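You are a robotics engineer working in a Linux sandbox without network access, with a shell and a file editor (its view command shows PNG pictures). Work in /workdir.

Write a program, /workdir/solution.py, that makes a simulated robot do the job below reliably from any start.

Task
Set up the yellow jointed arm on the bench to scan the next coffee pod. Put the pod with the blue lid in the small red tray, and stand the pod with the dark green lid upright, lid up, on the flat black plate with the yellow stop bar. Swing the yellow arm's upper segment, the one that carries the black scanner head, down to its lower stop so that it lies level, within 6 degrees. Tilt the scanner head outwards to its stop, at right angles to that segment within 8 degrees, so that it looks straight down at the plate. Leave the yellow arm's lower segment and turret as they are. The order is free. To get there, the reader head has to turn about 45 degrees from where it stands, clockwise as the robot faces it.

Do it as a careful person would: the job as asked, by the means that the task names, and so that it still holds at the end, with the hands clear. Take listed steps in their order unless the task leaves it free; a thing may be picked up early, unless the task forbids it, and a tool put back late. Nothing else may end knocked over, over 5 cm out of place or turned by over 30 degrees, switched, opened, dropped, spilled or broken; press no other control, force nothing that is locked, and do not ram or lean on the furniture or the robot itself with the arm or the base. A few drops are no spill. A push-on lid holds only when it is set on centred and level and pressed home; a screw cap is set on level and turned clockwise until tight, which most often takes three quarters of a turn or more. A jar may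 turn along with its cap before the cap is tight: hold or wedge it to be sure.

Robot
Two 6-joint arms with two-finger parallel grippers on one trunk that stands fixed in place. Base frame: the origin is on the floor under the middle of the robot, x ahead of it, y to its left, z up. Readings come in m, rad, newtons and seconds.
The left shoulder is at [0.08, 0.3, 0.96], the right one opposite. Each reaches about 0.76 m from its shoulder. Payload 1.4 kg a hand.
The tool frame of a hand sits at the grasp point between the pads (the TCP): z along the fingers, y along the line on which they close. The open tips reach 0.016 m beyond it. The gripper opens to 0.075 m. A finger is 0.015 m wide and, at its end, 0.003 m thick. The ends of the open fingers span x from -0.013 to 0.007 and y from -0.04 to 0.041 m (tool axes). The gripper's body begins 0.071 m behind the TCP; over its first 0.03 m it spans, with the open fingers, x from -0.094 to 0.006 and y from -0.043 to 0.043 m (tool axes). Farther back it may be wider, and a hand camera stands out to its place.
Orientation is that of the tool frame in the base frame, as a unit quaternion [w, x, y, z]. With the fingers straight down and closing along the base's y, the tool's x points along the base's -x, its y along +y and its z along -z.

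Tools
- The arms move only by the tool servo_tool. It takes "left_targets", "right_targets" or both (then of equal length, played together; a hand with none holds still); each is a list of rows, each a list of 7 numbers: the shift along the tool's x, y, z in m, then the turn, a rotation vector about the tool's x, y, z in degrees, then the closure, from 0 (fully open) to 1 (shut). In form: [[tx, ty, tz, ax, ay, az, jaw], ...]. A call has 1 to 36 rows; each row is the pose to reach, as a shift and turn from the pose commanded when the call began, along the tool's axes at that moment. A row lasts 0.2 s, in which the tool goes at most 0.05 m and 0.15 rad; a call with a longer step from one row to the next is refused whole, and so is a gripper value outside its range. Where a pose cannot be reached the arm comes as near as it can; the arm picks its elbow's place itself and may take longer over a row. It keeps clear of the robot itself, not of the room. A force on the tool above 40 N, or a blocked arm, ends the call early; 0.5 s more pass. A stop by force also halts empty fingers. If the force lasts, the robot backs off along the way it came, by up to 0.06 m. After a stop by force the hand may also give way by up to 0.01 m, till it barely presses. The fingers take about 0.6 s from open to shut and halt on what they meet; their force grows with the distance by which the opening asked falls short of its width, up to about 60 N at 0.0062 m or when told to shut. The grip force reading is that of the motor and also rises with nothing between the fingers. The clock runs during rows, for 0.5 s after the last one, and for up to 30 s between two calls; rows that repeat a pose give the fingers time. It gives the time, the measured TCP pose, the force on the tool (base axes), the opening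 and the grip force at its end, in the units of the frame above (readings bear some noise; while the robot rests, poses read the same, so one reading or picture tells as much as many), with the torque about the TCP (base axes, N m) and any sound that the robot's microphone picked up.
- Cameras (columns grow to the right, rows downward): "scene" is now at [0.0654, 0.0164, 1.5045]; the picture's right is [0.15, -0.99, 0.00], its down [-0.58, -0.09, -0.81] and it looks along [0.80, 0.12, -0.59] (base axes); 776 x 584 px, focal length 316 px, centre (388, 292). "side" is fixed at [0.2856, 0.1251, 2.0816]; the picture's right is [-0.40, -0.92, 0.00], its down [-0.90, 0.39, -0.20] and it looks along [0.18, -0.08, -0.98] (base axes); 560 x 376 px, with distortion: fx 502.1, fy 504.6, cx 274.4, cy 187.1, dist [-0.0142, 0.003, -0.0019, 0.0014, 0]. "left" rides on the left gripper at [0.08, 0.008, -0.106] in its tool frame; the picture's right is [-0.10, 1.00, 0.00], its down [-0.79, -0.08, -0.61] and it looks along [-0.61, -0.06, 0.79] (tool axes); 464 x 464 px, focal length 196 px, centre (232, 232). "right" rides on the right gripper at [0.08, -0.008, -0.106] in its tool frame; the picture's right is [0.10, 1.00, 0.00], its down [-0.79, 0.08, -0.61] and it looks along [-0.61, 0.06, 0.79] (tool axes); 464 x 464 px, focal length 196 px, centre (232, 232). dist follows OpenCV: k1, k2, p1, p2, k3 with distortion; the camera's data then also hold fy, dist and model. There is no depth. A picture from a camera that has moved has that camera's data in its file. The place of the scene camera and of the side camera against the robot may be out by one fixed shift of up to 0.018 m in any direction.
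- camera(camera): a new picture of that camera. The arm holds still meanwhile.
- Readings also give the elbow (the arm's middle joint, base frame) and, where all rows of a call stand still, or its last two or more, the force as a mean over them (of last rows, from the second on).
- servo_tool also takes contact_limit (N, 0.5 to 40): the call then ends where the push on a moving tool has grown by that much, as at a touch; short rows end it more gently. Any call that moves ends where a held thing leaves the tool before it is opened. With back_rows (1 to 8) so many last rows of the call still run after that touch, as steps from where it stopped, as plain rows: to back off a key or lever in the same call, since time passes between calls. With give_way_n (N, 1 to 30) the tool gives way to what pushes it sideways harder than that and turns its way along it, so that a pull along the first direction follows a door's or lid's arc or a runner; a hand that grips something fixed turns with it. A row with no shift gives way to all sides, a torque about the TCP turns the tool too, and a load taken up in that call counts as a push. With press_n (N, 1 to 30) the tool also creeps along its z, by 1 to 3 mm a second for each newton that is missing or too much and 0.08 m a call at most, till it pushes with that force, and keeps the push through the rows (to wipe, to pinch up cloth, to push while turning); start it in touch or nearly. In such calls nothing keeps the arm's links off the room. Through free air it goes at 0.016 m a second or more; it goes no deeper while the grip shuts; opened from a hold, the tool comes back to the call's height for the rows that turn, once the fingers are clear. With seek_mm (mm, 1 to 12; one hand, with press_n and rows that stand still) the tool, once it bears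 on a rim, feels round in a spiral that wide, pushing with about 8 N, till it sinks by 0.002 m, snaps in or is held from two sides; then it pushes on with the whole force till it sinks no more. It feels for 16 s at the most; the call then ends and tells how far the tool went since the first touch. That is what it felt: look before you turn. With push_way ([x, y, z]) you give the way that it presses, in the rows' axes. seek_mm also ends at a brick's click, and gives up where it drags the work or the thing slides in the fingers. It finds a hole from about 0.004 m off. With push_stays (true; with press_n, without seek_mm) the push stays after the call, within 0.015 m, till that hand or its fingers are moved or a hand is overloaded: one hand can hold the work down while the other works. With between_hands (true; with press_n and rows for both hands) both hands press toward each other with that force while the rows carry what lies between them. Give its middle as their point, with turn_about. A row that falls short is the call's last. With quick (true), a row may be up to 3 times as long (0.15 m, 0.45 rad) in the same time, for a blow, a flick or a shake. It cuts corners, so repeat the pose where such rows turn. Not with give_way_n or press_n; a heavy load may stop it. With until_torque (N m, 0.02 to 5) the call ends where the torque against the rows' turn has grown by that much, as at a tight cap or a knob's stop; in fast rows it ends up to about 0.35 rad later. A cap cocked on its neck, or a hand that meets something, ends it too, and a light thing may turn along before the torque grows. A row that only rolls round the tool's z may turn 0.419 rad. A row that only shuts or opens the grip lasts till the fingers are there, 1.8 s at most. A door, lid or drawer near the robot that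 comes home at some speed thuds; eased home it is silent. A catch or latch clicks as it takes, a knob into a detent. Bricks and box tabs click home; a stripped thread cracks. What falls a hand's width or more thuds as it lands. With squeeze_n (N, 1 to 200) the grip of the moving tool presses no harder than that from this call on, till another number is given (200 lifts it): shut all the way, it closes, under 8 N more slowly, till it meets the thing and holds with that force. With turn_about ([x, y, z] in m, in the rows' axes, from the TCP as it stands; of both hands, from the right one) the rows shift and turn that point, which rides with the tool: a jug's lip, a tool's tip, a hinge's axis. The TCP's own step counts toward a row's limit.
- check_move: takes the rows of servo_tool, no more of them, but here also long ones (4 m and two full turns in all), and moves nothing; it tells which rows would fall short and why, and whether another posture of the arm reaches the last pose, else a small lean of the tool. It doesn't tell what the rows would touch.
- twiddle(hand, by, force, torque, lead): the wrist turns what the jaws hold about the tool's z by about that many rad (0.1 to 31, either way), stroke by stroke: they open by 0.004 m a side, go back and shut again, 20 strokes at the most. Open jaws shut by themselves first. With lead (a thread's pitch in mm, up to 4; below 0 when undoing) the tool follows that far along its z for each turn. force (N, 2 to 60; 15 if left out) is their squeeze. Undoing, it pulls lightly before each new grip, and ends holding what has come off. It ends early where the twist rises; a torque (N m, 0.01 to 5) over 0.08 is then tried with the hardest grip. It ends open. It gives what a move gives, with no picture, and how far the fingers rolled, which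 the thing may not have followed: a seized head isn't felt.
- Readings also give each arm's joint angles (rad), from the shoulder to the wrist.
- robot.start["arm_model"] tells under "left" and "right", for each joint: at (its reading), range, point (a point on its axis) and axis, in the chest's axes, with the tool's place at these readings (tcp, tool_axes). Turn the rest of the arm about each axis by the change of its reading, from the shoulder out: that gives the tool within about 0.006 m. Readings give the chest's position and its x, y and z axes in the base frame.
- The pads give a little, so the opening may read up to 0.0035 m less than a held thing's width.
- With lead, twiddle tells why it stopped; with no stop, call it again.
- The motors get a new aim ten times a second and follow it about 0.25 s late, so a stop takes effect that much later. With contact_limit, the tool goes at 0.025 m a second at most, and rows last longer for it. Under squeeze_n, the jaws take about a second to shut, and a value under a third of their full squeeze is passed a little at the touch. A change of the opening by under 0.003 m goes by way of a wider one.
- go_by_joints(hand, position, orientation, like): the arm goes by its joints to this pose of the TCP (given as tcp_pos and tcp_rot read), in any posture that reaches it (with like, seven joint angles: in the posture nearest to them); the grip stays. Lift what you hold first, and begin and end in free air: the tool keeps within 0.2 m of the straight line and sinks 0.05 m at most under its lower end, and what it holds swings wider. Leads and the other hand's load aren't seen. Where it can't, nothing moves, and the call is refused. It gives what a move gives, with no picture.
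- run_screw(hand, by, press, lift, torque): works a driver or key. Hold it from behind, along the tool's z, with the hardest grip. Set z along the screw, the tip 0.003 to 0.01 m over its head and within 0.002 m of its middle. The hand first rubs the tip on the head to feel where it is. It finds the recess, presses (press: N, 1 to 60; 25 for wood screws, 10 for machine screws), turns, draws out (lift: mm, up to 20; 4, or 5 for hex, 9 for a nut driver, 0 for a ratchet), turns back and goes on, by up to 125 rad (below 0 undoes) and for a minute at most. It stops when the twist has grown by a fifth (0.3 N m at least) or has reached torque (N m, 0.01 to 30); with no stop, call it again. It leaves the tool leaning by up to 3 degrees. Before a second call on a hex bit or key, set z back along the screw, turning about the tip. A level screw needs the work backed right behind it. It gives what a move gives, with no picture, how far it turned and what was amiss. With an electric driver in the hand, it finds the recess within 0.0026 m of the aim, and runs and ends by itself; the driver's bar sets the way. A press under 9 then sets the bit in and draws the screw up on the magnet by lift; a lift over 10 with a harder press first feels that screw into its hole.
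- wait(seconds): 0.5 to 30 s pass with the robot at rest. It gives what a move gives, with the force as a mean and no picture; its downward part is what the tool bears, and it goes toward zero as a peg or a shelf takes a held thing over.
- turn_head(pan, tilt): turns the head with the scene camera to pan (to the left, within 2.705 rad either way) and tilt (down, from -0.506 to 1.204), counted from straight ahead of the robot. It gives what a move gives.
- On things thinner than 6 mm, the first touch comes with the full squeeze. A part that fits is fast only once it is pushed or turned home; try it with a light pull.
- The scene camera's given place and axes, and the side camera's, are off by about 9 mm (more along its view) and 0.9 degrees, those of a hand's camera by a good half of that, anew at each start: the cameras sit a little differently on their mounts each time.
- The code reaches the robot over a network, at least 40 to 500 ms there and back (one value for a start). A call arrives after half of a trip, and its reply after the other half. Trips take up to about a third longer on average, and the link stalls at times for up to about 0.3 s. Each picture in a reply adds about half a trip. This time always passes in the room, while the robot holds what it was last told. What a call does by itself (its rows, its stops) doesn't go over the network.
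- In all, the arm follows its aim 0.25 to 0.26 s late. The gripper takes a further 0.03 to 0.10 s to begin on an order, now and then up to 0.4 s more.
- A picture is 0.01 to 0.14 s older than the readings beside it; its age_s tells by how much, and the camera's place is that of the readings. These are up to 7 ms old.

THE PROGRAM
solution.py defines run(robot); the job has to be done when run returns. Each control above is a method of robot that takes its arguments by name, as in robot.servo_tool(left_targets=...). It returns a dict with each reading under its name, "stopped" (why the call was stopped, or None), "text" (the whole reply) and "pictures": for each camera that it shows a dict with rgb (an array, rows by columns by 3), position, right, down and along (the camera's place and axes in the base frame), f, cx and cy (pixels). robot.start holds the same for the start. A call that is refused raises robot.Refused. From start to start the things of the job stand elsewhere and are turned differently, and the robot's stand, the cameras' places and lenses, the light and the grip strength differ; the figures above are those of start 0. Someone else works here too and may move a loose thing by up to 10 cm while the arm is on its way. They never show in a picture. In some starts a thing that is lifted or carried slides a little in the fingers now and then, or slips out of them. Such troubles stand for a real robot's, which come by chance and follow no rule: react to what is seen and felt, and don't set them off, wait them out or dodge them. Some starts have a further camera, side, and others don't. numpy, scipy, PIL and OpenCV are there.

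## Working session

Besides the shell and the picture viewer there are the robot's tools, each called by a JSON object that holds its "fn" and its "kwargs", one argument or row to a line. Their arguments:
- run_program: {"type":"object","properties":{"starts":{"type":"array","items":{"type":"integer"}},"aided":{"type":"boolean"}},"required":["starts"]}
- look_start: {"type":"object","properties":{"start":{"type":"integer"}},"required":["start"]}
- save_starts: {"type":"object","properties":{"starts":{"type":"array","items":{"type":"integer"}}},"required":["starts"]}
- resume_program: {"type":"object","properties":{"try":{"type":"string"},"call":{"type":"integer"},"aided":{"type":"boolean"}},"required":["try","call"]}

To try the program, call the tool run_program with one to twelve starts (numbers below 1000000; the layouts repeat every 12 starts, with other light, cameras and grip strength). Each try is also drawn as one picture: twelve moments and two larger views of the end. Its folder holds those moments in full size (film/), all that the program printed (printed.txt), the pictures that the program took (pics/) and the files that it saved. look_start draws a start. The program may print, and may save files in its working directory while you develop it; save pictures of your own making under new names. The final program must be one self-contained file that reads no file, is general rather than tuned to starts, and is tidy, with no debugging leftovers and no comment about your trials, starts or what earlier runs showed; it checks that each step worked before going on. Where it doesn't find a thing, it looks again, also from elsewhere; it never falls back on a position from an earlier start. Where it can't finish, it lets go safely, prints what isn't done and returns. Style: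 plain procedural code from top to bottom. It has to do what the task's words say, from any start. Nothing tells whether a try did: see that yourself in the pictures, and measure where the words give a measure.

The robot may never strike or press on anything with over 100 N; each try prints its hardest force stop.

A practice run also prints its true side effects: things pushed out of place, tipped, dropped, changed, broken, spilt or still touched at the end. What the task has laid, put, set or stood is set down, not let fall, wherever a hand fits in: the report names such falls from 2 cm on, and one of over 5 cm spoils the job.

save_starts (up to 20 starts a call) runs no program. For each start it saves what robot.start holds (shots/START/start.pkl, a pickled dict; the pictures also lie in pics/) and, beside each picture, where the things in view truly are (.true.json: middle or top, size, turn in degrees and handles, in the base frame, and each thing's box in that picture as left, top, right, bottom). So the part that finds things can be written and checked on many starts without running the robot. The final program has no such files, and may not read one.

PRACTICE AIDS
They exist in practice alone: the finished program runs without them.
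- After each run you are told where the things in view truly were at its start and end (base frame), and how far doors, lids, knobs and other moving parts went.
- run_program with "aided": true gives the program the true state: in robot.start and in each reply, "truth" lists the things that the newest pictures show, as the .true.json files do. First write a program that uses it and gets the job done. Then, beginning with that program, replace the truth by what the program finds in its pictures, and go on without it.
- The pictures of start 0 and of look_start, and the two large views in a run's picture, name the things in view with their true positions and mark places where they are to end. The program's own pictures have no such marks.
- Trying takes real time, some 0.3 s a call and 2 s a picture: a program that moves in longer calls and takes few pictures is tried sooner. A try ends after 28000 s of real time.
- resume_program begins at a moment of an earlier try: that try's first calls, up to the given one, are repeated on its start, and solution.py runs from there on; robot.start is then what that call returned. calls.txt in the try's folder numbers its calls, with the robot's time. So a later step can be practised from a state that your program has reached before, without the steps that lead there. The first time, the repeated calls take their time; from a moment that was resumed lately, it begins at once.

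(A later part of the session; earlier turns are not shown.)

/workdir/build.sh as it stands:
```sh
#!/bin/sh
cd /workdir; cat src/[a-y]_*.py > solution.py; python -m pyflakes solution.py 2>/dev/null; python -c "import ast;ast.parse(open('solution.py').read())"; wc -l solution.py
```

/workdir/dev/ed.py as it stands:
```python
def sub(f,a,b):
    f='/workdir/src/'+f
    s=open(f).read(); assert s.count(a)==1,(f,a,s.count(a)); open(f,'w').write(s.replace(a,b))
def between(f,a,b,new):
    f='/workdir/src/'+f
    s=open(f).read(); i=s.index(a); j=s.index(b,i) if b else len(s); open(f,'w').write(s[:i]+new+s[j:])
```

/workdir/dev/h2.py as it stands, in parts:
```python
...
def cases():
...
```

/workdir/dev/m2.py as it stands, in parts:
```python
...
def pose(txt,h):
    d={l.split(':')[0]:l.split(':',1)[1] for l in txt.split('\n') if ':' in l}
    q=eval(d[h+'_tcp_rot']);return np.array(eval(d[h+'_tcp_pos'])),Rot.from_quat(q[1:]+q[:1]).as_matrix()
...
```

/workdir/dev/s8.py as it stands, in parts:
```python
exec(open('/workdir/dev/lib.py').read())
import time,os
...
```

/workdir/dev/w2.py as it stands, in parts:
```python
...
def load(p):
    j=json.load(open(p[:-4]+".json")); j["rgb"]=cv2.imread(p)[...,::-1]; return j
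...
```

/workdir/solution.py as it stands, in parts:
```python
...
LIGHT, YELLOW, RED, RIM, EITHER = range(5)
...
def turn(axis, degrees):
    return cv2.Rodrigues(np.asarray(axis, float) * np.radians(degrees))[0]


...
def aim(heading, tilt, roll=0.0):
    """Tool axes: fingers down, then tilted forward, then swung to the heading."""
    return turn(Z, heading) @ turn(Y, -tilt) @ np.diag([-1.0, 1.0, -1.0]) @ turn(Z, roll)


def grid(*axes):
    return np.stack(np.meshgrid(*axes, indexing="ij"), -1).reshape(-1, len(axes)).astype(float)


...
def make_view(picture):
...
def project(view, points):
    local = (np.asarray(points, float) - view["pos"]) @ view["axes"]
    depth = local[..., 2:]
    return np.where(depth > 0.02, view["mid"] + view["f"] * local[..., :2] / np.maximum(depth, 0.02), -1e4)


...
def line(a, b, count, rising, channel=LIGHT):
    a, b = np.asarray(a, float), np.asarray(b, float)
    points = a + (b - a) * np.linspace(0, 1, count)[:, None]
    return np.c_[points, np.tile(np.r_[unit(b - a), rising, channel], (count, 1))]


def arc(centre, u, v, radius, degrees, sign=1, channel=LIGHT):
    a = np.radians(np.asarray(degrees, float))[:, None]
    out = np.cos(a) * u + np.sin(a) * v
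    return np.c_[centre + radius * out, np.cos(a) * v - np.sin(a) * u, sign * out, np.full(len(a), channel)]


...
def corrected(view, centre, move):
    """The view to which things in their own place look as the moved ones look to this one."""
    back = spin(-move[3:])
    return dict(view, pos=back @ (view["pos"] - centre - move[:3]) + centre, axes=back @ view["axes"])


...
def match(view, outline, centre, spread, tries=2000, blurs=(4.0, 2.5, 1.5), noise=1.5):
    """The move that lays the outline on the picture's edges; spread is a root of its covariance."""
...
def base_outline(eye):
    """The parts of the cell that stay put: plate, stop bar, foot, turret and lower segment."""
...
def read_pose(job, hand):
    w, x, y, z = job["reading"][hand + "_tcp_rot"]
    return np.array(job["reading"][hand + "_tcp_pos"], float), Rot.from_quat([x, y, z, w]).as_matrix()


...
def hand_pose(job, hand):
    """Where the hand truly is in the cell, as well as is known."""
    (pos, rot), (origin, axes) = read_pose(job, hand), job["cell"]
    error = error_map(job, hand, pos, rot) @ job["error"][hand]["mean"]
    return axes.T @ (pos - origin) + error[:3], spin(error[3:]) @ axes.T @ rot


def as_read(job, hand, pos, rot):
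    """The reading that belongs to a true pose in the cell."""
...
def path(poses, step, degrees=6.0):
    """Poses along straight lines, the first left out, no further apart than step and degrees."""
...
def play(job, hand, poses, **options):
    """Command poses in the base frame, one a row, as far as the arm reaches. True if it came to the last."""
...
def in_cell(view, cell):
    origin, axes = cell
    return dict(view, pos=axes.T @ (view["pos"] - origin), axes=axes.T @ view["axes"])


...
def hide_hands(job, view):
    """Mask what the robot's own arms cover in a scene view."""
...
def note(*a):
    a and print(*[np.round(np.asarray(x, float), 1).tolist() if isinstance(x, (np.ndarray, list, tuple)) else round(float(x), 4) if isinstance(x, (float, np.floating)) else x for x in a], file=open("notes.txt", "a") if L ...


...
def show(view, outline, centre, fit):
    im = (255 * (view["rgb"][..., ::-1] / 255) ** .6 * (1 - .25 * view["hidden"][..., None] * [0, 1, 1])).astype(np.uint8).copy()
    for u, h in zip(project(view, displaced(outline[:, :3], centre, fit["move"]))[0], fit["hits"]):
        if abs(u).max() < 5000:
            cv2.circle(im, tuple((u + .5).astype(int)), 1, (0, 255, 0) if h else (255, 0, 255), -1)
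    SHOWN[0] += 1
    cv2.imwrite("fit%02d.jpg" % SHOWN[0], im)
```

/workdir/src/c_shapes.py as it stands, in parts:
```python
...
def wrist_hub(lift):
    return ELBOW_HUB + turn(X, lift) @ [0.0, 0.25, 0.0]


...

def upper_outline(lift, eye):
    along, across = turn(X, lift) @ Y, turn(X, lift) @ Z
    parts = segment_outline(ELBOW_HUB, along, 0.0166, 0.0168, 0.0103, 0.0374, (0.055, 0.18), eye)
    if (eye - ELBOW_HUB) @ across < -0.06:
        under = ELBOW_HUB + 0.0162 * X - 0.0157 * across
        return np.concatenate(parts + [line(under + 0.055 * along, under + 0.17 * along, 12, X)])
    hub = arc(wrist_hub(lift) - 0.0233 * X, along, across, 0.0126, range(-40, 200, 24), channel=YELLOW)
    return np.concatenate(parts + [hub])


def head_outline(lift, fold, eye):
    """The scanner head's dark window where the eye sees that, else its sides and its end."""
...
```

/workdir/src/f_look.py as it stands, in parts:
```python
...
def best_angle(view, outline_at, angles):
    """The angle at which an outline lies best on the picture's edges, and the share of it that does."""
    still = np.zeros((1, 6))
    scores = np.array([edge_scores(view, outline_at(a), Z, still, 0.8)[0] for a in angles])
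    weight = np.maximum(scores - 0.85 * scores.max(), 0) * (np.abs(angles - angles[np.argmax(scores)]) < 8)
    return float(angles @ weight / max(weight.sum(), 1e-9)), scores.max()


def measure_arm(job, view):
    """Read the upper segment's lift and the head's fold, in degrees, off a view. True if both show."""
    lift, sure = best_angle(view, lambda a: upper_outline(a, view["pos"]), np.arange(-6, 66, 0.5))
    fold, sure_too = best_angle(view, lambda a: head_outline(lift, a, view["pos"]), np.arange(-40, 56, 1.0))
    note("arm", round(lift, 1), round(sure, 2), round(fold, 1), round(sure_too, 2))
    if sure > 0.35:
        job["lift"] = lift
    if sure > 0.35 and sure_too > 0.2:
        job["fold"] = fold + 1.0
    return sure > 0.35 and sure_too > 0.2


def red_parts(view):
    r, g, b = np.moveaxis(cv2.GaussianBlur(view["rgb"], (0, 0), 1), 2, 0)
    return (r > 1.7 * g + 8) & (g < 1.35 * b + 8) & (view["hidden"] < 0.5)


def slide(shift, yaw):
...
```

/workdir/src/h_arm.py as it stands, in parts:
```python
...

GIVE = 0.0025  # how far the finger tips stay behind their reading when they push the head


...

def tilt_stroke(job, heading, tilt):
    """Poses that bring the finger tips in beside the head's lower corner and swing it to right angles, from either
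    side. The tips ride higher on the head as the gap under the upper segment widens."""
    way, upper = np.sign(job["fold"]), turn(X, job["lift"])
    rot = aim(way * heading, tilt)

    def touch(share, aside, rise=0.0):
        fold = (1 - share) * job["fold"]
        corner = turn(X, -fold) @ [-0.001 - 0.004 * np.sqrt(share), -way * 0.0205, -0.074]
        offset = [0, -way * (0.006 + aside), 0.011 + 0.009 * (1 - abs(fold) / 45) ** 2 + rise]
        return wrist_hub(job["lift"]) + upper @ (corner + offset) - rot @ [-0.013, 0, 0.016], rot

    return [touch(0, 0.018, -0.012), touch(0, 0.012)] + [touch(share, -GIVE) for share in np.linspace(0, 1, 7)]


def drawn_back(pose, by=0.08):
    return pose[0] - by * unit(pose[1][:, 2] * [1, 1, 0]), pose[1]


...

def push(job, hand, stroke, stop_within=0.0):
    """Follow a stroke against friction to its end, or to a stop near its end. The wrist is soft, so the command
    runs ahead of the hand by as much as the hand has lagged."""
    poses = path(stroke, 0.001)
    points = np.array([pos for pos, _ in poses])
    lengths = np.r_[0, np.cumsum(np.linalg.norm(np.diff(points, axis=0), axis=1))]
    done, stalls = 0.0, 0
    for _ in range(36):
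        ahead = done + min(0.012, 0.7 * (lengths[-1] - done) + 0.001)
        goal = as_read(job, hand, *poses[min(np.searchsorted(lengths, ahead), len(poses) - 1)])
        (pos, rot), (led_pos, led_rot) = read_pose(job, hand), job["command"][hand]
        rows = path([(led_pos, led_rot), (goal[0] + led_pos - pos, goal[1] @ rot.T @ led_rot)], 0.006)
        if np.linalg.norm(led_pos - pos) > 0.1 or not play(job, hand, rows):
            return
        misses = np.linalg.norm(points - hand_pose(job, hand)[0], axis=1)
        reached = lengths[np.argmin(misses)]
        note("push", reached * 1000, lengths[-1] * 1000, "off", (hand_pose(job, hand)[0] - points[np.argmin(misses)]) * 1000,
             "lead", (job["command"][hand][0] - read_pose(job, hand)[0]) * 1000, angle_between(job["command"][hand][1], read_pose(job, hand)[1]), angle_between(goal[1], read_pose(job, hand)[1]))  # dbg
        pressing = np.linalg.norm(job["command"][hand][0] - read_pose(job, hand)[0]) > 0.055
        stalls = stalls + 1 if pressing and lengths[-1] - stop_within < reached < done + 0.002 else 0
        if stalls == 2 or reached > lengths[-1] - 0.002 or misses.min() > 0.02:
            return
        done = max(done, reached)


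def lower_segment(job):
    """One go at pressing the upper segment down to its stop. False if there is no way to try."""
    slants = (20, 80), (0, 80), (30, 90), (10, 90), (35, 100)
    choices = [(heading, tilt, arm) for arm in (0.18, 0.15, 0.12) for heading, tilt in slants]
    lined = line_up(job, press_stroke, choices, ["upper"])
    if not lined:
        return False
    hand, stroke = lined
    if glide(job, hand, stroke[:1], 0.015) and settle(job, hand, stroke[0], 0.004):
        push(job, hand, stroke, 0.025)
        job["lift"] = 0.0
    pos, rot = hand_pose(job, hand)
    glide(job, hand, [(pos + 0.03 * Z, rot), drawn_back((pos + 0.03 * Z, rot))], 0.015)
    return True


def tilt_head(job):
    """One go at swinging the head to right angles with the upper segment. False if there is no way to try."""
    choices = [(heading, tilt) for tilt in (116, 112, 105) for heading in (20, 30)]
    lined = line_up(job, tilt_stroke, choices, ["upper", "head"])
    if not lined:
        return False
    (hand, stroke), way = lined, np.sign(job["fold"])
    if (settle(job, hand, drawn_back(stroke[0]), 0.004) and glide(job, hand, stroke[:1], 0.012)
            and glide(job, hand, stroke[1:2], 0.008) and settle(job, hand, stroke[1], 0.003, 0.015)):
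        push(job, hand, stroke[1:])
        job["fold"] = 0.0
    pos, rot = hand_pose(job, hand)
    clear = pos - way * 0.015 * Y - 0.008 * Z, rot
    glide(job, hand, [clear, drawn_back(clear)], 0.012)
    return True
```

View /tmp/w.png

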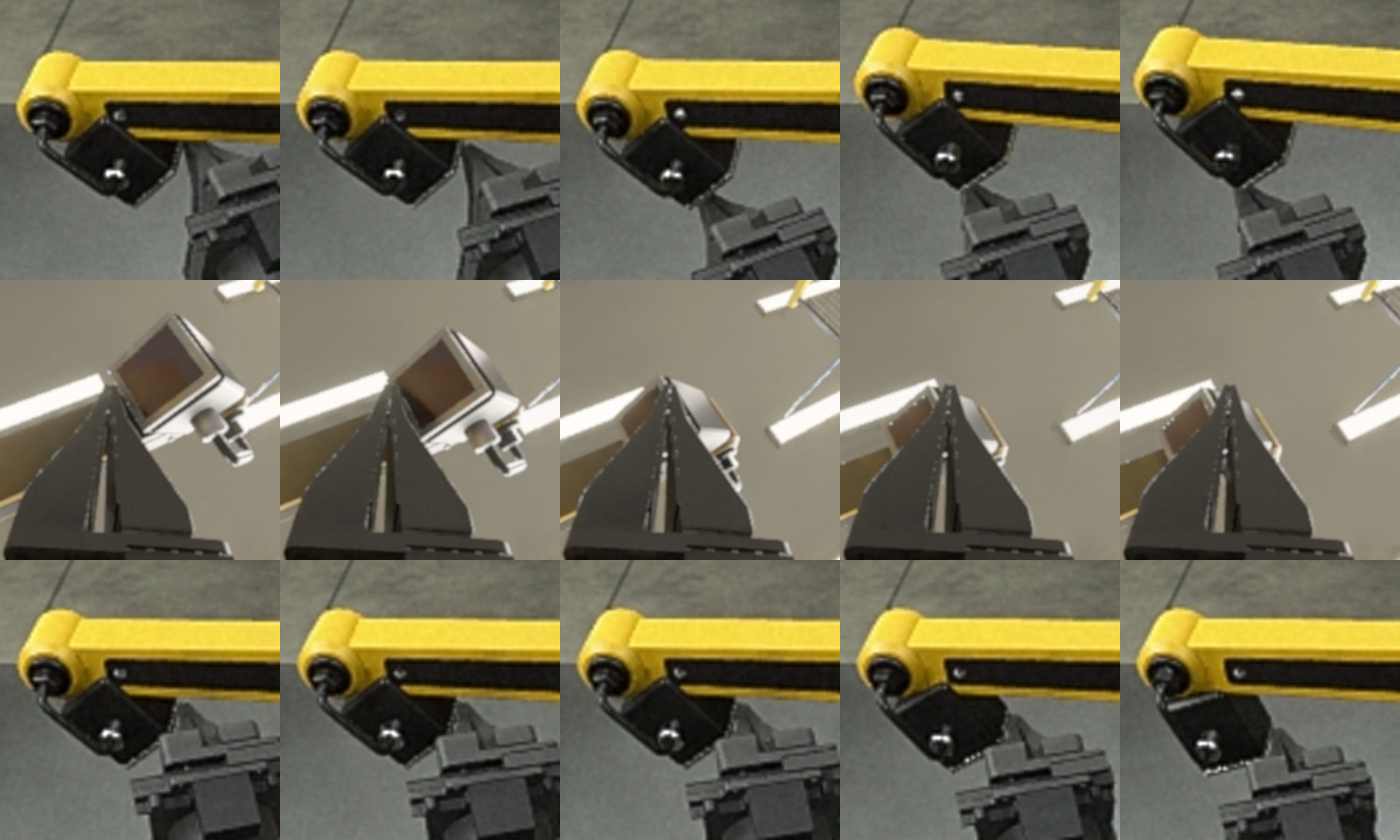

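```bash
cd /workdir && cp -r src src_v4 && python - <<'EOF'
import sys; sys.path.insert(0,'/workdir/dev')
from ed import *
sub('c_shapes.py','''    hub = arc(wrist_hub(lift) - 0.0233 * X, along, across, 0.0126, range(-40, 200, 24), channel=YELLOW)
    return np.concatenate(parts + [hub])
''','''    return np.concatenate(parts + [hub_outline(lift)])
''')
sub('c_shapes.py','''def upper_outline(lift, eye):''','''def hub_outline(lift):
    """The black cap on the head's hinge."""
    return arc(wrist_hub(lift) - 0.0233 * X, Y, Z, 0.0126, lift + np.arange(-40, 200, 24), channel=YELLOW)


def upper_outline(lift, eye):''')
between('f_look.py','def measure_arm','def red_parts','''def measure_arm(job, view):
    """Read the upper segment's lift and, from its own hinge, the head's fold off a scene view. True if both show."""
    lift, sure = best_angle(view, lambda a: upper_outline(a, view["pos"]), np.arange(-6, 66, 0.5))
    if sure < 0.35:
        return False
    job["lift"] = lift
    hub = match(view, hub_outline(lift), wrist_hub(lift), 0.004 * np.eye(6)[:, 1:3], 180, (1.5,), 0.5)
    if hub["hits"].mean() > 0.65:
        view = corrected(view, wrist_hub(lift), hub["move"])
    fold, sure = best_angle(view, lambda a: head_outline(lift, a, view["pos"]), np.arange(-40, 56, 1.0))
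    note("arm", round(lift, 1), hub["hits"].sum(), round(fold, 1), round(sure, 2))
    if sure > 0.2:
        job["fold"] = fold
    return sure > 0.2


''')
sub('h_arm.py','''GIVE = 0.0025  # how far the finger tips stay behind their reading when they push the head
''','''SPARE = 8.0  # degrees by which the stroke for the head is longer than it should need to be
''')
between('h_arm.py','def tilt_stroke','def drawn_back','''def tilt_stroke(job, heading, tilt):
    """Poses that bring the finger tips in beside the head's lower corner and swing it to right angles, from either
    side. The tips bear as high on the head as the gap under the upper segment allows."""
    way, upper = np.sign(job["fold"]), turn(X, job["lift"])
    rot, height = aim(way * heading, tilt), np.interp(abs(job["fold"]), (30, 45), (0.019, 0.0145))

    def touch(share, aside=0.0, rise=0.0):
        fold = job["fold"] - share * (job["fold"] + way * SPARE)
        corner = turn(X, -fold) @ [-0.001 - 0.004 * np.sqrt(share), -way * 0.0205, -0.074]
        tip = corner + [0, -way * (0.004 + aside), height + rise]
        return wrist_hub(job["lift"]) + upper @ tip - rot @ [-0.013, 0, 0.016], rot

    return [touch(0, 0.02, -0.015), touch(0, 0.014)] + [touch(share) for share in np.linspace(0, 1, 7)]


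''')
between('h_arm.py','def push(job','def lower_segment','''def lead(job, hand):
    """How far the command is ahead of the hand: a measure of how hard the soft arm pushes."""
    return np.linalg.norm(job["command"][hand][0] - read_pose(job, hand)[0])


def push_on(job, hand, poses, number):
    """Push toward one of a stroke's poses, keeping the lead that the command has. The number of the pose that the hand
    has come to; None if it was stopped, has left the stroke or would push too hard."""
    goal = as_read(job, hand, *poses[min(number, len(poses) - 1)])
    (pos, rot), (led_pos, led_rot) = read_pose(job, hand), job["command"][hand]
    rows = path([(led_pos, led_rot), (goal[0] + led_pos - pos, goal[1] @ rot.T @ led_rot)], 0.006)
    if lead(job, hand) > 0.1 or not play(job, hand, rows):
        return None
    misses = np.linalg.norm([pose[0] for pose in poses] - hand_pose(job, hand)[0], axis=1)
    note("push", int(np.argmin(misses)), len(poses), "off", (hand_pose(job, hand)[0] - poses[np.argmin(misses)][0]) * 1000, "lead", (job["command"][hand][0] - read_pose(job, hand)[0]) * 1000)
    return int(np.argmin(misses)) if misses.min() < 0.02 else None


def press_down(job, hand, stroke):
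    """Follow the stroke, in poses a millimetre apart, until the segment's stop holds the hand near its end."""
    poses, done, stalls = path(stroke, 0.001), 0, 0
    for _ in range(36):
        reached = push_on(job, hand, poses, done + min(13, int(0.7 * (len(poses) - done)) + 2))
        if reached is None or reached > len(poses) - 4:
            return
        stalls = stalls + 1 if lead(job, hand) > 0.055 and len(poses) - 28 < reached <= done + 2 else 0
        if stalls == 2:
            return
        done = max(done, reached)


def swing_head(job, hand, stroke):
    """Follow the stroke in ever shorter steps until the head is seen to stand at right angles: its stop is too soft
    to be felt. Where a picture doesn't show the head, its angle is reckoned from the hand's place."""
    poses, way, done, left = path(stroke, 0.001), np.sign(job["fold"]), 0, abs(job["fold"])
    for _ in range(40):
        reached = push_on(job, hand, poses, done + int(np.clip(0.8 * left, 3, 10)))
        if reached is None:
            return
        view, reckoned = scene_view(job), (len(poses) - reached) / 1.4 - SPARE
        left = way * job["fold"] if view and measure_arm(job, view) else reckoned
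        slipped = left > reckoned + 12
        note("swing", round(left, 1), round(reckoned, 1))
        if left < 1.2 or slipped or reached > len(poses) - 3:
            return
        done = max(done, reached)


''')
sub('h_arm.py','''        push(job, hand, stroke, 0.025)
''','''        press_down(job, hand, stroke)
''')
sub('h_arm.py','''        push(job, hand, stroke[1:])
        job["fold"] = 0.0
''','''        swing_head(job, hand, stroke[1:])
''')
EOF
cat > dev/z_watch.py <<'EOF'


_scene = scene_view


def scene_view(job):
    T = {t["name"]: t for t in job["robot"].wait(seconds=0.5).get("truth") or []} if 0 else {}
    return _scene(job)


_take = take_view


def take_view(job, camera):
    reply = job["robot"].camera(camera=camera)
    T = {t["name"]: t.get("now") for t in reply.get("truth") or []}
    if camera == "scene":
        note("TRUE", T.get("yellow arm upper segment"), T.get("reader head"), T.get("yellow arm turret"))
    return make_view(reply["pictures"][camera])
EOF
sed -i '3,10d' dev/z_watch.py; cat > dev/head.sh <<'EOF'
#!/bin/sh
for d in "$@"; do echo "#### $d"; awk '/^== . . head/{p=1} p' $d/notes.txt | awk '/^==/{printf "\n%s: ",$4} /^stroke/{printf "%s%s%s ",$2,$3,$4} /STOP|SHORT/{printf "STOP "} /^TRUE/{t=$3; l=$2} /^push/{ld=$9 $10 $11; gsub(/\.[0-9]/,"",ld)} /^swing/{printf "%s/%s/%s%s ",t,$2,$3,ld} /^go right \[-2|^go left \[-2/{f=1} /^arm/&&f{printf "=> true %s %s seen %s %s ",l,t,$2,$4; f=0}'; echo; done
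EOF
chmod +x dev/head.sh; ./build.sh; python - <<'EOF'
import pickle, sys, numpy as np
sys.path.insert(0,'/workdir')
import solution as S
from solution import *
S.note=lambda *a:None
E=[]
for p,v,tr in pickle.load(open("/tmp/cases.pkl","rb")):
    job={}; assert measure_arm(job,v); E.append((job["lift"]-tr[0],job["fold"]-tr[1]))
print(np.round(np.array(E)[:,1],1), np.mean(E,0), np.std(E,0))
EOF
cat dev/z_watch.py >> solution.py; tail -14 solution.py
```

```text
1347 solution.py
[-0.1 -0.3  0.1  0.2 -0.8 -0.6 -0.9 -0.8 -0.3  0.6 -0.9 -0.4  0.1  0.5
  0.9  2.  -0.6 -0.7 -0.2 -0.8  0.   0.6  0.2  0.7 -0.2 -0.4 -0.8 -1. ] [ 0.12770955 -0.13504693] [0.45093587 0.68033141]
            cv2.circle(im, tuple((u + .5).astype(int)), 1, (0, 255, 0) if h else (255, 0, 255), -1)
    SHOWN[0] += 1
    cv2.imwrite("fit%02d.jpg" % SHOWN[0], im)


_take = take_view


def take_view(job, camera):
    reply = job["robot"].camera(camera=camera)
    T = {t["name"]: t.get("now") for t in reply.get("truth") or []}
    if camera == "scene":
        note("TRUE", T.get("yellow arm upper segment"), T.get("reader head"), T.get("yellow arm turret"))
    return make_view(reply["pictures"][camera])
```

{"fn": "resume_program", "kwargs": {
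  "try": "017_start141",
  "call": 146,
  "aided": true
}}

```text
start 141: the program ran to its end; ended at 252 s after 108 calls; force stops 0; side effects: none; picture: runs/020_start141/film.png
truly, at the start (base frame, m): rejected decaf pod middle [0.52, 0.175, 0.825], turned -92.0 degrees; reject tray top [0.52, 0.3, 0.803], turned 90.0 degrees; coffee pod middle [0.516, 0.012, 0.822], turned 37.0 degrees; reading nest top [0.512, 0.165, 0.803], turned 90.0 degrees; yellow arm upper segment middle [0.506, -0.02, 1.224], turned to 30.0 degrees (shut 0.0, open 60.0); reader head middle [0.509, 0.124, 1.282], turned to 45.0 degrees (shut 0.0, open 45.0); reject tray middle [0.52, 0.3, 0.825], turned 90.0 degrees; leak tester lid middle [0.495, 0.45, 0.896], turned to -0.0 degrees (shut 0.0, open 105.0); leak tester catch middle [0.571, 0.45, 0.879], turned to 0.0 degrees (shut 0.0, open 90.0); yellow arm turret middle [0.503, -0.13, 0.912], turned to -0.0 degrees (shut 0.0, open -70.0); rear case flap middle [0.443, -0.478, 1.026], turned to 104.0 degrees (shut 0.0, open 150.0); leak test button middle [0.613, 0.5, 0.866], slid to -0.0 (shut 0.0, open 0.004); yellow arm lower segment middle [0.51, -0.108, 1.053], turned to -0.0 degrees (shut 0.0, open -20.0); right case flap middle [0.63, -0.353, 1.032], turned to 98.0 degrees (shut 0.0, open 150.0); shipping case middle [0.63, -0.478, 0.886], turned 90.0 degrees; check scale middle [0.522, 0.655, 0.809], turned 90.0 degrees
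truly, at the end (base frame, m): rejected decaf pod middle [0.515, 0.301, 0.826], turned -14.0 degrees; reject tray top [0.52, 0.3, 0.803], turned 90.0 degrees; coffee pod middle [0.511, 0.163, 0.825], turned 37.0 degrees; reading nest top [0.512, 0.165, 0.803], turned 90.0 degrees; yellow arm upper segment middle [0.507, -0.007, 1.188], turned to 2.3 degrees (shut 0.0, open 60.0); reader head middle [0.512, 0.169, 1.163], turned to -0.8 degrees (shut 0.0, open 45.0); rear case flap middle [0.443, -0.478, 1.026], turned to 104.0 degrees (shut 0.0, open 150.0); leak tester lid middle [0.495, 0.45, 0.896], turned to -0.0 degrees (shut 0.0, open 105.0); reject tray middle [0.52, 0.3, 0.825], turned 90.0 degrees; yellow arm turret middle [0.503, -0.13, 0.912], turned to -0.5 degrees (shut 0.0, open -70.0); yellow arm lower segment middle [0.51, -0.107, 1.053], turned to 0.5 degrees (shut 0.0, open -20.0); leak tester catch middle [0.571, 0.45, 0.879], turned to 0.0 degrees (shut 0.0, open 90.0); right case flap middle [0.63, -0.353, 1.032], turned to 98.0 degrees (shut 0.0, open 150.0); read button middle [0.601, -0.17, 0.84], slid to -0.0 (shut 0.0, open 0.004); shipping case middle [0.63, -0.478, 0.886], turned 90.0 degrees; leak test button middle [0.613, 0.5, 0.866], slid to -0.0 (shut 0.0, open 0.004)
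truly, parts that move: yellow arm upper segment turns from 0 (shut) to 60 (open) degrees: 30 at the start, 0 to 30 on the way, 2.3 at the end; reader head turns from 0 (shut) to 45 (open) degrees: 45 at the start, -0.8 to 45 on the way, -0.8 at the end; leak tester lid turns from 0 (shut) to 105 (open) degrees: -0 at the start, -0 to -0 on the way, -0 at the end; leak tester catch turns from 0 (shut) to 90 (open) degrees: 0 at the start, 0 to 0 on the way, 0 at the end; yellow arm turret turns from 0 (shut) to -70 (open) degrees: -0 at the start, -0.7 to -0 on the way, -0.5 at the end; rear case flap turns from 0 (shut) to 150 (open) degrees: 104 at the start, 104 to 104 on the way, 104 at the end; leak test button slides from 0 (shut) to 4 (open) mm: -0 at the start, -0 to -0 on the way, -0 at the end; yellow arm lower segment turns from 0 (shut) to -20 (open) degrees: -0 at the start, -0 to 0.5 on the way, 0.5 at the end
Done.
```

```bash
cd /workdir && dev/head.sh runs/020_start141
```

```text
#### runs/020_start141

head: ('right',(30,116)) ('right',(30,116)) 44.8/42.2/50.6[-4,6,8] 44.8/41.5/45.6[-2,9,2] 44.7/42.7/44.1[-4,14,-7] 44.3/42.5/44.1[-6,18,-15] 43.9/39.4/42.0[-9,21,-21] 43.4/40.1/39.9[-11,25,-26] 38.7/36.6/13.4[-3,6,-10] => true 2.1 38.7 seen 2.5 37.4 
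head: ('right',(20,116)) 38.7/36.1/43.4[-1,4,0] 38.6/35.7/40.6[-1,8,-5] 38.5/35.8/39.9[-2,14,-13] 38.2/35.5/39.9[-4,20,-21] 37.5/35.3/39.1[-5,24,-28] 34.4/32.6/36.3[-7,27,-33] 28.8/26.6/29.9[-8,27,-34] 21.6/19.8/22.7[-9,27,-33] 14.2/13.9/15.6[-10,27,-32] 6.2/5.6/7.0[-10,26,-30] 2.4/1.5/3.4[-10,26,-27] -0.7/-1.0/0.6[-11,25,-24] => true 2.3 -0.8 seen 2.6 -1.1 
```

```bash
cd /workdir && cat > dev/w4.py <<'EOF'
import pickle, sys, numpy as np, cv2
sys.path.insert(0,'/workdir')
import solution as S
from solution import *
S.note=lambda *a:None
D=pickle.load(open(sys.argv[1]+"/watch.pkl","rb"))
def box(lift,fold):
    c=grid([-.019,.019],[-.0205,.0205],[-.02,-.074]); P=wrist_hub(lift)+c@turn(X,lift-fold).T
    return [(P[i],P[j]) for i in range(8) for j in range(i) if (np.abs(c[i]-c[j])>1e-6).sum()==1]
def draw(view,segs,org,size,Zm,gam):
    im=(255*(view["rgb"][org[1]:org[1]+size,org[0]:org[0]+size,::-1]/255)**gam).astype(np.uint8)
    im=cv2.resize(im,None,fx=Zm,fy=Zm,interpolation=cv2.INTER_CUBIC)
    for (a,b),col in segs:
        u=(project(view,np.array([a,b]))+.5-org)*Zm
        cv2.line(im,tuple(u[0].astype(int)),tuple(u[1].astype(int)),col,1)
    return im
top,bot=[],[]
for k in map(int,sys.argv[2:]):
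    w=D[k]; job=dict(w["job"]); T={t["name"]:t for t in w["truth"]}; hand=w["hand"]
    lift,fold=T["yellow arm upper segment"]["now"],T["reader head"]["now"]
    pos,rot=hand_pose(job,hand)
    F=pos+np.array([[.007,0,-.03],[.007,0,.016],[-.013,0,.016],[-.022,0,0],[-.042,0,-.023]])@rot.T
    segs=[(s,(0,255,0)) for s in box(lift,fold)]+[((F[i],F[i+1]),(255,0,255)) for i in range(4)]
    view=in_cell(make_view(w["scene"]),job["cell"]); hide_hands(job,view)
    fit = match(view, base_outline(view["pos"]), view["pos"], np.diag([0.012] * 3 + [0.015] * 3), 1500, noise=1.0)
    view=corrected(view,view["pos"],fit["move"])
    hub = match(view, hub_outline(lift), wrist_hub(lift), 0.004 * np.eye(6)[:, 1:3], 180, (1.5,), 0.5); view = corrected(view, wrist_hub(lift), hub["move"])
    top.append(draw(view,segs,np.array([280,195]),70,5,.7))
    v=in_cell(make_view(w["own"]),read_pose(job,hand)); v["pos"]=v["pos"]+[-0.001,0,0.011]; v=corrected(v,*job["mount"][hand]); v=dict(v,pos=pos+rot@v["pos"],axes=rot@v["axes"])
    bot.append(draw(v,segs,np.array([170,140]),175,2,.6))
    corner=wrist_hub(lift)+turn(X,lift-fold)@[0,-.0205,-.074]
    print(k,fold,np.round((F[2]-corner)*1000,1),np.round((F[1]-corner)*1000,1))
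cv2.imwrite("/tmp/w.png",np.vstack([np.hstack(top),np.hstack(bot)]))
EOF
python dev/w4.py runs/019_start141 0 2 9 12
```

```text
0 44.8 [-1.2 -7.3 17. ] [ 6.5 -2.9 -0.9]
2 44.5 [-0.7 -3.9  9.3] [ 7.2  0.7 -8.5]
9 40.6 [ 0.2 -8.2 14.6] [ 8.4 -5.2 -3.4]
12 39.8 [ 0.1 -5.5 12.8] [ 8.7 -2.3 -5. ]
```

View /tmp/w.png

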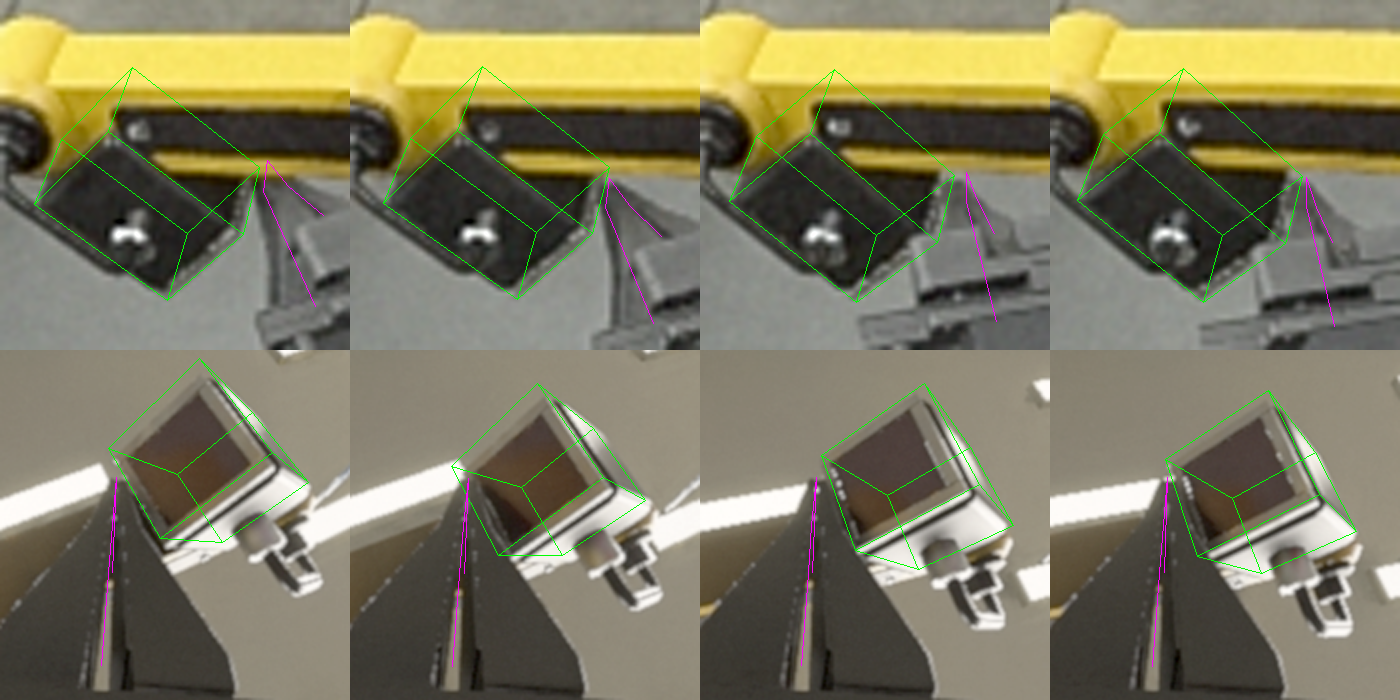

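```bash
cd /workdir && python - <<'EOF'
import sys; sys.path.insert(0,'/workdir/dev')
from ed import *
between('h_arm.py','def tilt_stroke','def drawn_back','''def tilt_stroke(job, heading, tilt):
    """Poses that bring the finger tips in beside the head's lower corner and swing it to right angles, from either
    side. The fingers are rolled so that their upper edge leads and hooks over the corner."""
    way, upper = np.sign(job["fold"]), turn(X, job["lift"])
    rot, height = aim(way * heading, tilt, -way * 27), np.interp(abs(job["fold"]), (30, 45), (0.018, 0.013))

    def touch(share, aside=0.0, rise=0.0):
        fold = job["fold"] - share * (job["fold"] + way * SPARE)
        corner = turn(X, -fold) @ [-0.001 - 0.004 * np.sqrt(share), -way * 0.0205, -0.074]
        tip = corner + [0, -way * (0.002 + aside), height + rise]
        return wrist_hub(job["lift"]) + upper @ tip - rot @ [-0.013, 0, 0.016], rot

    return [touch(0, 0.022, -0.014), touch(0, 0.014)] + [touch(share) for share in np.linspace(0, 1, 7)]


''')
EOF
./build.sh; cat dev/z_watch.py >> solution.py
```

```text
1347 solution.py
```

{"fn": "resume_program", "kwargs": {
  "try": "017_start141",
  "call": 146,
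  "aided": true
}}

```text
start 141: the program ran to its end; ended at 219 s after 71 calls; force stops 0; side effects: none; picture: runs/021_start141/film.png
truly, at the start (base frame, m): rejected decaf pod middle [0.52, 0.175, 0.825], turned -92.0 degrees; reject tray top [0.52, 0.3, 0.803], turned 90.0 degrees; coffee pod middle [0.516, 0.012, 0.822], turned 37.0 degrees; reading nest top [0.512, 0.165, 0.803], turned 90.0 degrees; yellow arm upper segment middle [0.506, -0.02, 1.224], turned to 30.0 degrees (shut 0.0, open 60.0); reader head middle [0.509, 0.124, 1.282], turned to 45.0 degrees (shut 0.0, open 45.0); reject tray middle [0.52, 0.3, 0.825], turned 90.0 degrees; leak tester lid middle [0.495, 0.45, 0.896], turned to -0.0 degrees (shut 0.0, open 105.0); leak tester catch middle [0.571, 0.45, 0.879], turned to 0.0 degrees (shut 0.0, open 90.0); yellow arm turret middle [0.503, -0.13, 0.912], turned to -0.0 degrees (shut 0.0, open -70.0); rear case flap middle [0.443, -0.478, 1.026], turned to 104.0 degrees (shut 0.0, open 150.0); leak test button middle [0.613, 0.5, 0.866], slid to -0.0 (shut 0.0, open 0.004); yellow arm lower segment middle [0.51, -0.108, 1.053], turned to -0.0 degrees (shut 0.0, open -20.0); right case flap middle [0.63, -0.353, 1.032], turned to 98.0 degrees (shut 0.0, open 150.0); shipping case middle [0.63, -0.478, 0.886], turned 90.0 degrees; check scale middle [0.522, 0.655, 0.809], turned 90.0 degrees
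truly, at the end (base frame, m): rejected decaf pod middle [0.515, 0.301, 0.826], turned -14.0 degrees; reject tray top [0.52, 0.3, 0.803], turned 90.0 degrees; coffee pod middle [0.511, 0.163, 0.825], turned 37.0 degrees; reading nest top [0.512, 0.165, 0.803], turned 90.0 degrees; yellow arm upper segment middle [0.507, -0.008, 1.186], turned to 0.4 degrees (shut 0.0, open 60.0); reader head middle [0.51, 0.167, 1.155], turned to 0.1 degrees (shut 0.0, open 45.0); rear case flap middle [0.443, -0.478, 1.026], turned to 104.0 degrees (shut 0.0, open 150.0); leak tester lid middle [0.495, 0.45, 0.896], turned to -0.0 degrees (shut 0.0, open 105.0); reject tray middle [0.52, 0.3, 0.825], turned 90.0 degrees; yellow arm turret middle [0.503, -0.13, 0.912], turned to -0.2 degrees (shut 0.0, open -70.0); yellow arm lower segment middle [0.51, -0.107, 1.053], turned to 0.4 degrees (shut 0.0, open -20.0); leak tester catch middle [0.571, 0.45, 0.879], turned to 0.0 degrees (shut 0.0, open 90.0); right case flap middle [0.63, -0.353, 1.032], turned to 98.0 degrees (shut 0.0, open 150.0); read button middle [0.601, -0.17, 0.84], slid to -0.0 (shut 0.0, open 0.004); shipping case middle [0.63, -0.478, 0.886], turned 90.0 degrees; leak test button middle [0.613, 0.5, 0.866], slid to -0.0 (shut 0.0, open 0.004)
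truly, parts that move: yellow arm upper segment turns from 0 (shut) to 60 (open) degrees: 30 at the start, 0 to 30 on the way, 0.4 at the end; reader head turns from 0 (shut) to 45 (open) degrees: 45 at the start, 0.1 to 45 on the way, 0.1 at the end; leak tester lid turns from 0 (shut) to 105 (open) degrees: -0 at the start, -0 to -0 on the way, -0 at the end; leak tester catch turns from 0 (shut) to 90 (open) degrees: 0 at the start, 0 to 0 on the way, 0 at the end; yellow arm turret turns from 0 (shut) to -70 (open) degrees: -0 at the start, -0.3 to -0 on the way, -0.2 at the end; rear case flap turns from 0 (shut) to 150 (open) degrees: 104 at the start, 104 to 104 on the way, 104 at the end; leak test button slides from 0 (shut) to 4 (open) mm: -0 at the start, -0 to -0 on the way, -0 at the end; yellow arm lower segment turns from 0 (shut) to -20 (open) degrees: -0 at the start, -0 to 0.4 on the way, 0.4 at the end
Done.
```

```bash
cd /workdir && dev/head.sh runs/021_start141; cat > dev/w5.py <<'EOF'
import glob, sys, cv2, numpy as np
rows=[]
for d in sys.argv[1:]:
    ps=sorted(glob.glob(d+"/pics/*_scene.png"))[-10:-1:2]
    im=cv2.imread(ps[-1]); b,g,r=[im[...,k].astype(int) for k in range(3)]
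    m=(np.minimum(r,g)-b>70)&(r>150); m[:,:200]=0; m[:100]=0; m[330:]=0; m[:,560:]=0
    m=cv2.morphologyEx(m.astype(np.uint8),cv2.MORPH_OPEN,np.ones((3,3))); n,l,st,_=cv2.connectedComponentsWithStats(m); k=1+np.argmax(st[1:,4]); x,y=st[k,0]-25,st[k,1]-10
    rows.append(np.hstack([cv2.resize(cv2.imread(p)[y:y+130,x:x+130],(260,260),interpolation=cv2.INTER_CUBIC) for p in ps]))
cv2.imwrite("/tmp/w.png",np.vstack(rows))
EOF
python dev/w5.py runs/021_start141
```

```text
#### runs/021_start141

head: ('right',(30,116)) ('right',(30,116)) 44.8/39.9/47.0[-0,4,-1] 44.8/40.5/42.7[-1,7,-3] 44.7/39.2/42.0[-2,13,-10] 44.6/38.0/41.3[-3,19,-17] 44.4/41.1/40.6[-5,24,-24] 41.8/38.3/38.4[-7,28,-29] 34.3/31.4/31.3[-9,29,-28] 24.9/22.6/22.7[-11,28,-25] 18.3/16.8/15.6[-14,29,-23] 10.5/9.4/8.4[-16,30,-21] 6.5/5.1/4.9[-18,33,-19] 3.4/2.2/2.0[-19,34,-16] 0.6/-0.1/-0.1[-21,34,-13] => true 0.4 0.1 seen 0.4 -0.7 
```

View /tmp/w.png

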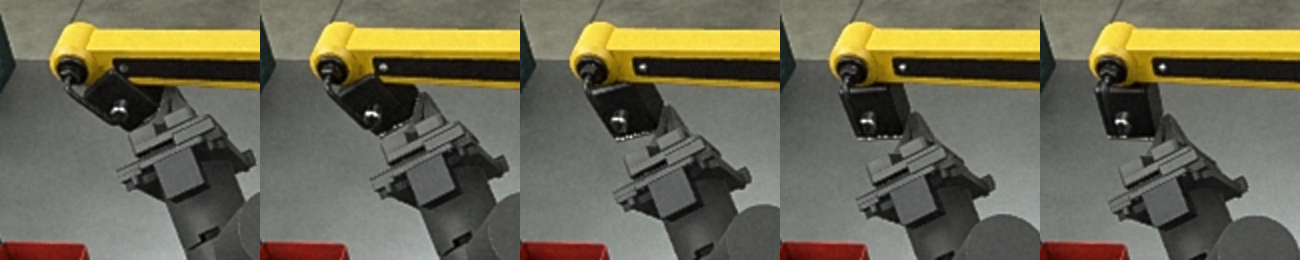

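{"fn": "resume_program", "kwargs": {
  "try": "017_start143",
  "call": 126,
  "aided": true
}}

```text
start 143: the program ran to its end; ended at 241 s after 67 calls; force stops 0; side effects: none; picture: runs/022_start143/film.png
truly, at the start (base frame, m): rejected decaf pod middle [0.475, 0.143, 0.825], turned -42.0 degrees; reject tray top [0.496, 0.282, 0.805], turned 92.0 degrees; coffee pod middle [0.533, 0.054, 0.822], turned 37.0 degrees; reading nest top [0.462, 0.165, 0.803], turned 90.0 degrees; yellow arm upper segment middle [0.456, -0.02, 1.224], turned to 30.0 degrees (shut 0.0, open 60.0); reader head middle [0.459, 0.124, 1.282], turned to 45.0 degrees (shut 0.0, open 45.0); reject tray middle [0.496, 0.283, 0.827], turned 92.0 degrees; leak tester lid middle [0.445, 0.45, 0.896], turned to -0.0 degrees (shut 0.0, open 105.0); leak tester catch middle [0.521, 0.45, 0.879], turned to 0.0 degrees (shut 0.0, open 90.0); yellow arm turret middle [0.453, -0.13, 0.912], turned to -0.0 degrees (shut 0.0, open -70.0); rear case flap middle [0.393, -0.478, 1.026], turned to 104.0 degrees (shut 0.0, open 150.0); leak test button middle [0.563, 0.5, 0.866], slid to -0.0 (shut 0.0, open 0.004); yellow arm lower segment middle [0.46, -0.108, 1.053], turned to -0.0 degrees (shut 0.0, open -20.0); right case flap middle [0.58, -0.353, 1.032], turned to 98.0 degrees (shut 0.0, open 150.0); shipping case middle [0.58, -0.478, 0.886], turned 90.0 degrees; check scale middle [0.472, 0.655, 0.809], turned 90.0 degrees
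truly, at the end (base frame, m): rejected decaf pod middle [0.496, 0.282, 0.828], turned 64.0 degrees; reject tray top [0.496, 0.282, 0.805], turned 92.0 degrees; coffee pod middle [0.458, 0.164, 0.825], turned 37.0 degrees; reading nest top [0.462, 0.165, 0.803], turned 90.0 degrees; yellow arm upper segment middle [0.456, -0.007, 1.186], turned to 0.5 degrees (shut 0.0, open 60.0); reader head middle [0.459, 0.167, 1.155], turned to -0.2 degrees (shut 0.0, open 45.0); rear case flap middle [0.393, -0.478, 1.026], turned to 104.0 degrees (shut 0.0, open 150.0); leak tester lid middle [0.445, 0.45, 0.896], turned to -0.0 degrees (shut 0.0, open 105.0); yellow arm turret middle [0.453, -0.13, 0.912], turned to 0.0 degrees (shut 0.0, open -70.0); reject tray middle [0.496, 0.283, 0.827], turned 92.0 degrees; yellow arm lower segment middle [0.46, -0.107, 1.053], turned to 0.5 degrees (shut 0.0, open -20.0); right case flap middle [0.58, -0.353, 1.032], turned to 98.0 degrees (shut 0.0, open 150.0); leak tester catch middle [0.521, 0.45, 0.879], turned to 0.0 degrees (shut 0.0, open 90.0); read button middle [0.551, -0.17, 0.84], slid to -0.0 (shut 0.0, open 0.004); shipping case middle [0.58, -0.478, 0.886], turned 90.0 degrees; leak test button middle [0.563, 0.5, 0.866], slid to -0.0 (shut 0.0, open 0.004)
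truly, parts that move: yellow arm upper segment turns from 0 (shut) to 60 (open) degrees: 30 at the start, -0 to 30 on the way, 0.5 at the end; reader head turns from 0 (shut) to 45 (open) degrees: 45 at the start, -0.2 to 45 on the way, -0.2 at the end; leak tester lid turns from 0 (shut) to 105 (open) degrees: -0 at the start, -0 to -0 on the way, -0 at the end; leak tester catch turns from 0 (shut) to 90 (open) degrees: 0 at the start, 0 to 0 on the way, 0 at the end; yellow arm turret turns from 0 (shut) to -70 (open) degrees: -0 at the start, -0 to -0 on the way, 0 at the end; rear case flap turns from 0 (shut) to 150 (open) degrees: 104 at the start, 104 to 104 on the way, 104 at the end; leak test button slides from 0 (shut) to 4 (open) mm: -0 at the start, -0 to -0 on the way, -0 at the end; yellow arm lower segment turns from 0 (shut) to -20 (open) degrees: -0 at the start, -0 to 0.5 on the way, 0.5 at the end
Done.
```

{"fn": "resume_program", "kwargs": {
  "try": "017_start139",
  "call": 124,
  "aided": true
}}

```text
start 139: the program ran to its end; ended at 210 s after 81 calls; force stops 0; side effects: none; picture: runs/023_start139/film.png
truly, at the start (base frame, m): rejected decaf pod middle [0.538, 0.025, 0.825], turned 4.0 degrees; reject tray top [0.608, 0.125, 0.805], turned -92.0 degrees; coffee pod middle [0.624, -0.09, 0.822], turned -83.0 degrees; reading nest top [0.612, 0.015, 0.803], turned 90.0 degrees; yellow arm upper segment middle [0.606, -0.17, 1.224], turned to 30.0 degrees (shut 0.0, open 60.0); reader head middle [0.609, -0.026, 1.282], turned to 45.0 degrees (shut 0.0, open 45.0); leak tester lid middle [0.595, 0.3, 0.896], turned to -0.0 degrees (shut 0.0, open 105.0); yellow arm turret middle [0.603, -0.28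, 0.912], turned to -0.0 degrees (shut 0.0, open -70.0); leak tester catch middle [0.671, 0.3, 0.879], turned to 0.0 degrees (shut 0.0, open 90.0); yellow arm lower segment middle [0.61, -0.258, 1.053], turned to -0.0 degrees (shut 0.0, open -20.0); reject tray middle [0.608, 0.126, 0.827], turned -92.0 degrees; check scale middle [0.622, 0.505, 0.809], turned 90.0 degrees; leak test button middle [0.713, 0.35, 0.866], slid to -0.0 (shut 0.0, open 0.004); rear case flap middle [0.543, -0.628, 1.026], turned to 104.0 degrees (shut 0.0, open 150.0); lot coder plug middle [0.535, 0.66, 0.844], turned 90.0 degrees; right case flap middle [0.73, -0.503, 1.032], turned to 98.0 degrees (shut 0.0, open 150.0)
truly, at the end (base frame, m): rejected decaf pod middle [0.584, 0.125, 0.828], turned 14.0 degrees; reject tray top [0.608, 0.125, 0.805], turned -92.0 degrees; coffee pod middle [0.612, 0.014, 0.825], turned -83.0 degrees; reading nest top [0.612, 0.015, 0.803], turned 90.0 degrees; yellow arm upper segment middle [0.607, -0.158, 1.186], turned to 0.7 degrees (shut 0.0, open 60.0); reader head middle [0.612, 0.018, 1.157], turned to -2.1 degrees (shut 0.0, open 45.0); yellow arm turret middle [0.603, -0.28, 0.912], turned to -0.6 degrees (shut 0.0, open -70.0); leak tester lid middle [0.595, 0.3, 0.896], turned to -0.0 degrees (shut 0.0, open 105.0); yellow arm lower segment middle [0.61, -0.257, 1.053], turned to 0.4 degrees (shut 0.0, open -20.0); rear case flap middle [0.543, -0.628, 1.026], turned to 104.0 degrees (shut 0.0, open 150.0); leak tester catch middle [0.671, 0.3, 0.879], turned to 0.0 degrees (shut 0.0, open 90.0); reject tray middle [0.608, 0.126, 0.827], turned -92.0 degrees; check scale middle [0.622, 0.505, 0.809], turned 90.0 degrees; side guide middle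 [0.278, 0.746, 1.147], slid to 0.0 (shut 0.0, open 0.04)
truly, parts that move: yellow arm upper segment turns from 0 (shut) to 60 (open) degrees: 30 at the start, -0 to 30 on the way, 0.7 at the end; reader head turns from 0 (shut) to 45 (open) degrees: 45 at the start, -2.1 to 45 on the way, -2.1 at the end; leak tester lid turns from 0 (shut) to 105 (open) degrees: -0 at the start, -0 to -0 on the way, -0 at the end; yellow arm turret turns from 0 (shut) to -70 (open) degrees: -0 at the start, -0.8 to -0 on the way, -0.6 at the end; leak tester catch turns from 0 (shut) to 90 (open) degrees: 0 at the start, 0 to 0 on the way, 0 at the end; yellow arm lower segment turns from 0 (shut) to -20 (open) degrees: -0 at the start, -0 to 0.4 on the way, 0.4 at the end; leak test button slides from 0 (shut) to 4 (open) mm: -0 at the start, -0 to -0 on the way, -0 at the end; rear case flap turns from 0 (shut) to 150 (open) degrees: 104 at the start, 104 to 104 on the way, 104 at the end
Done.
```

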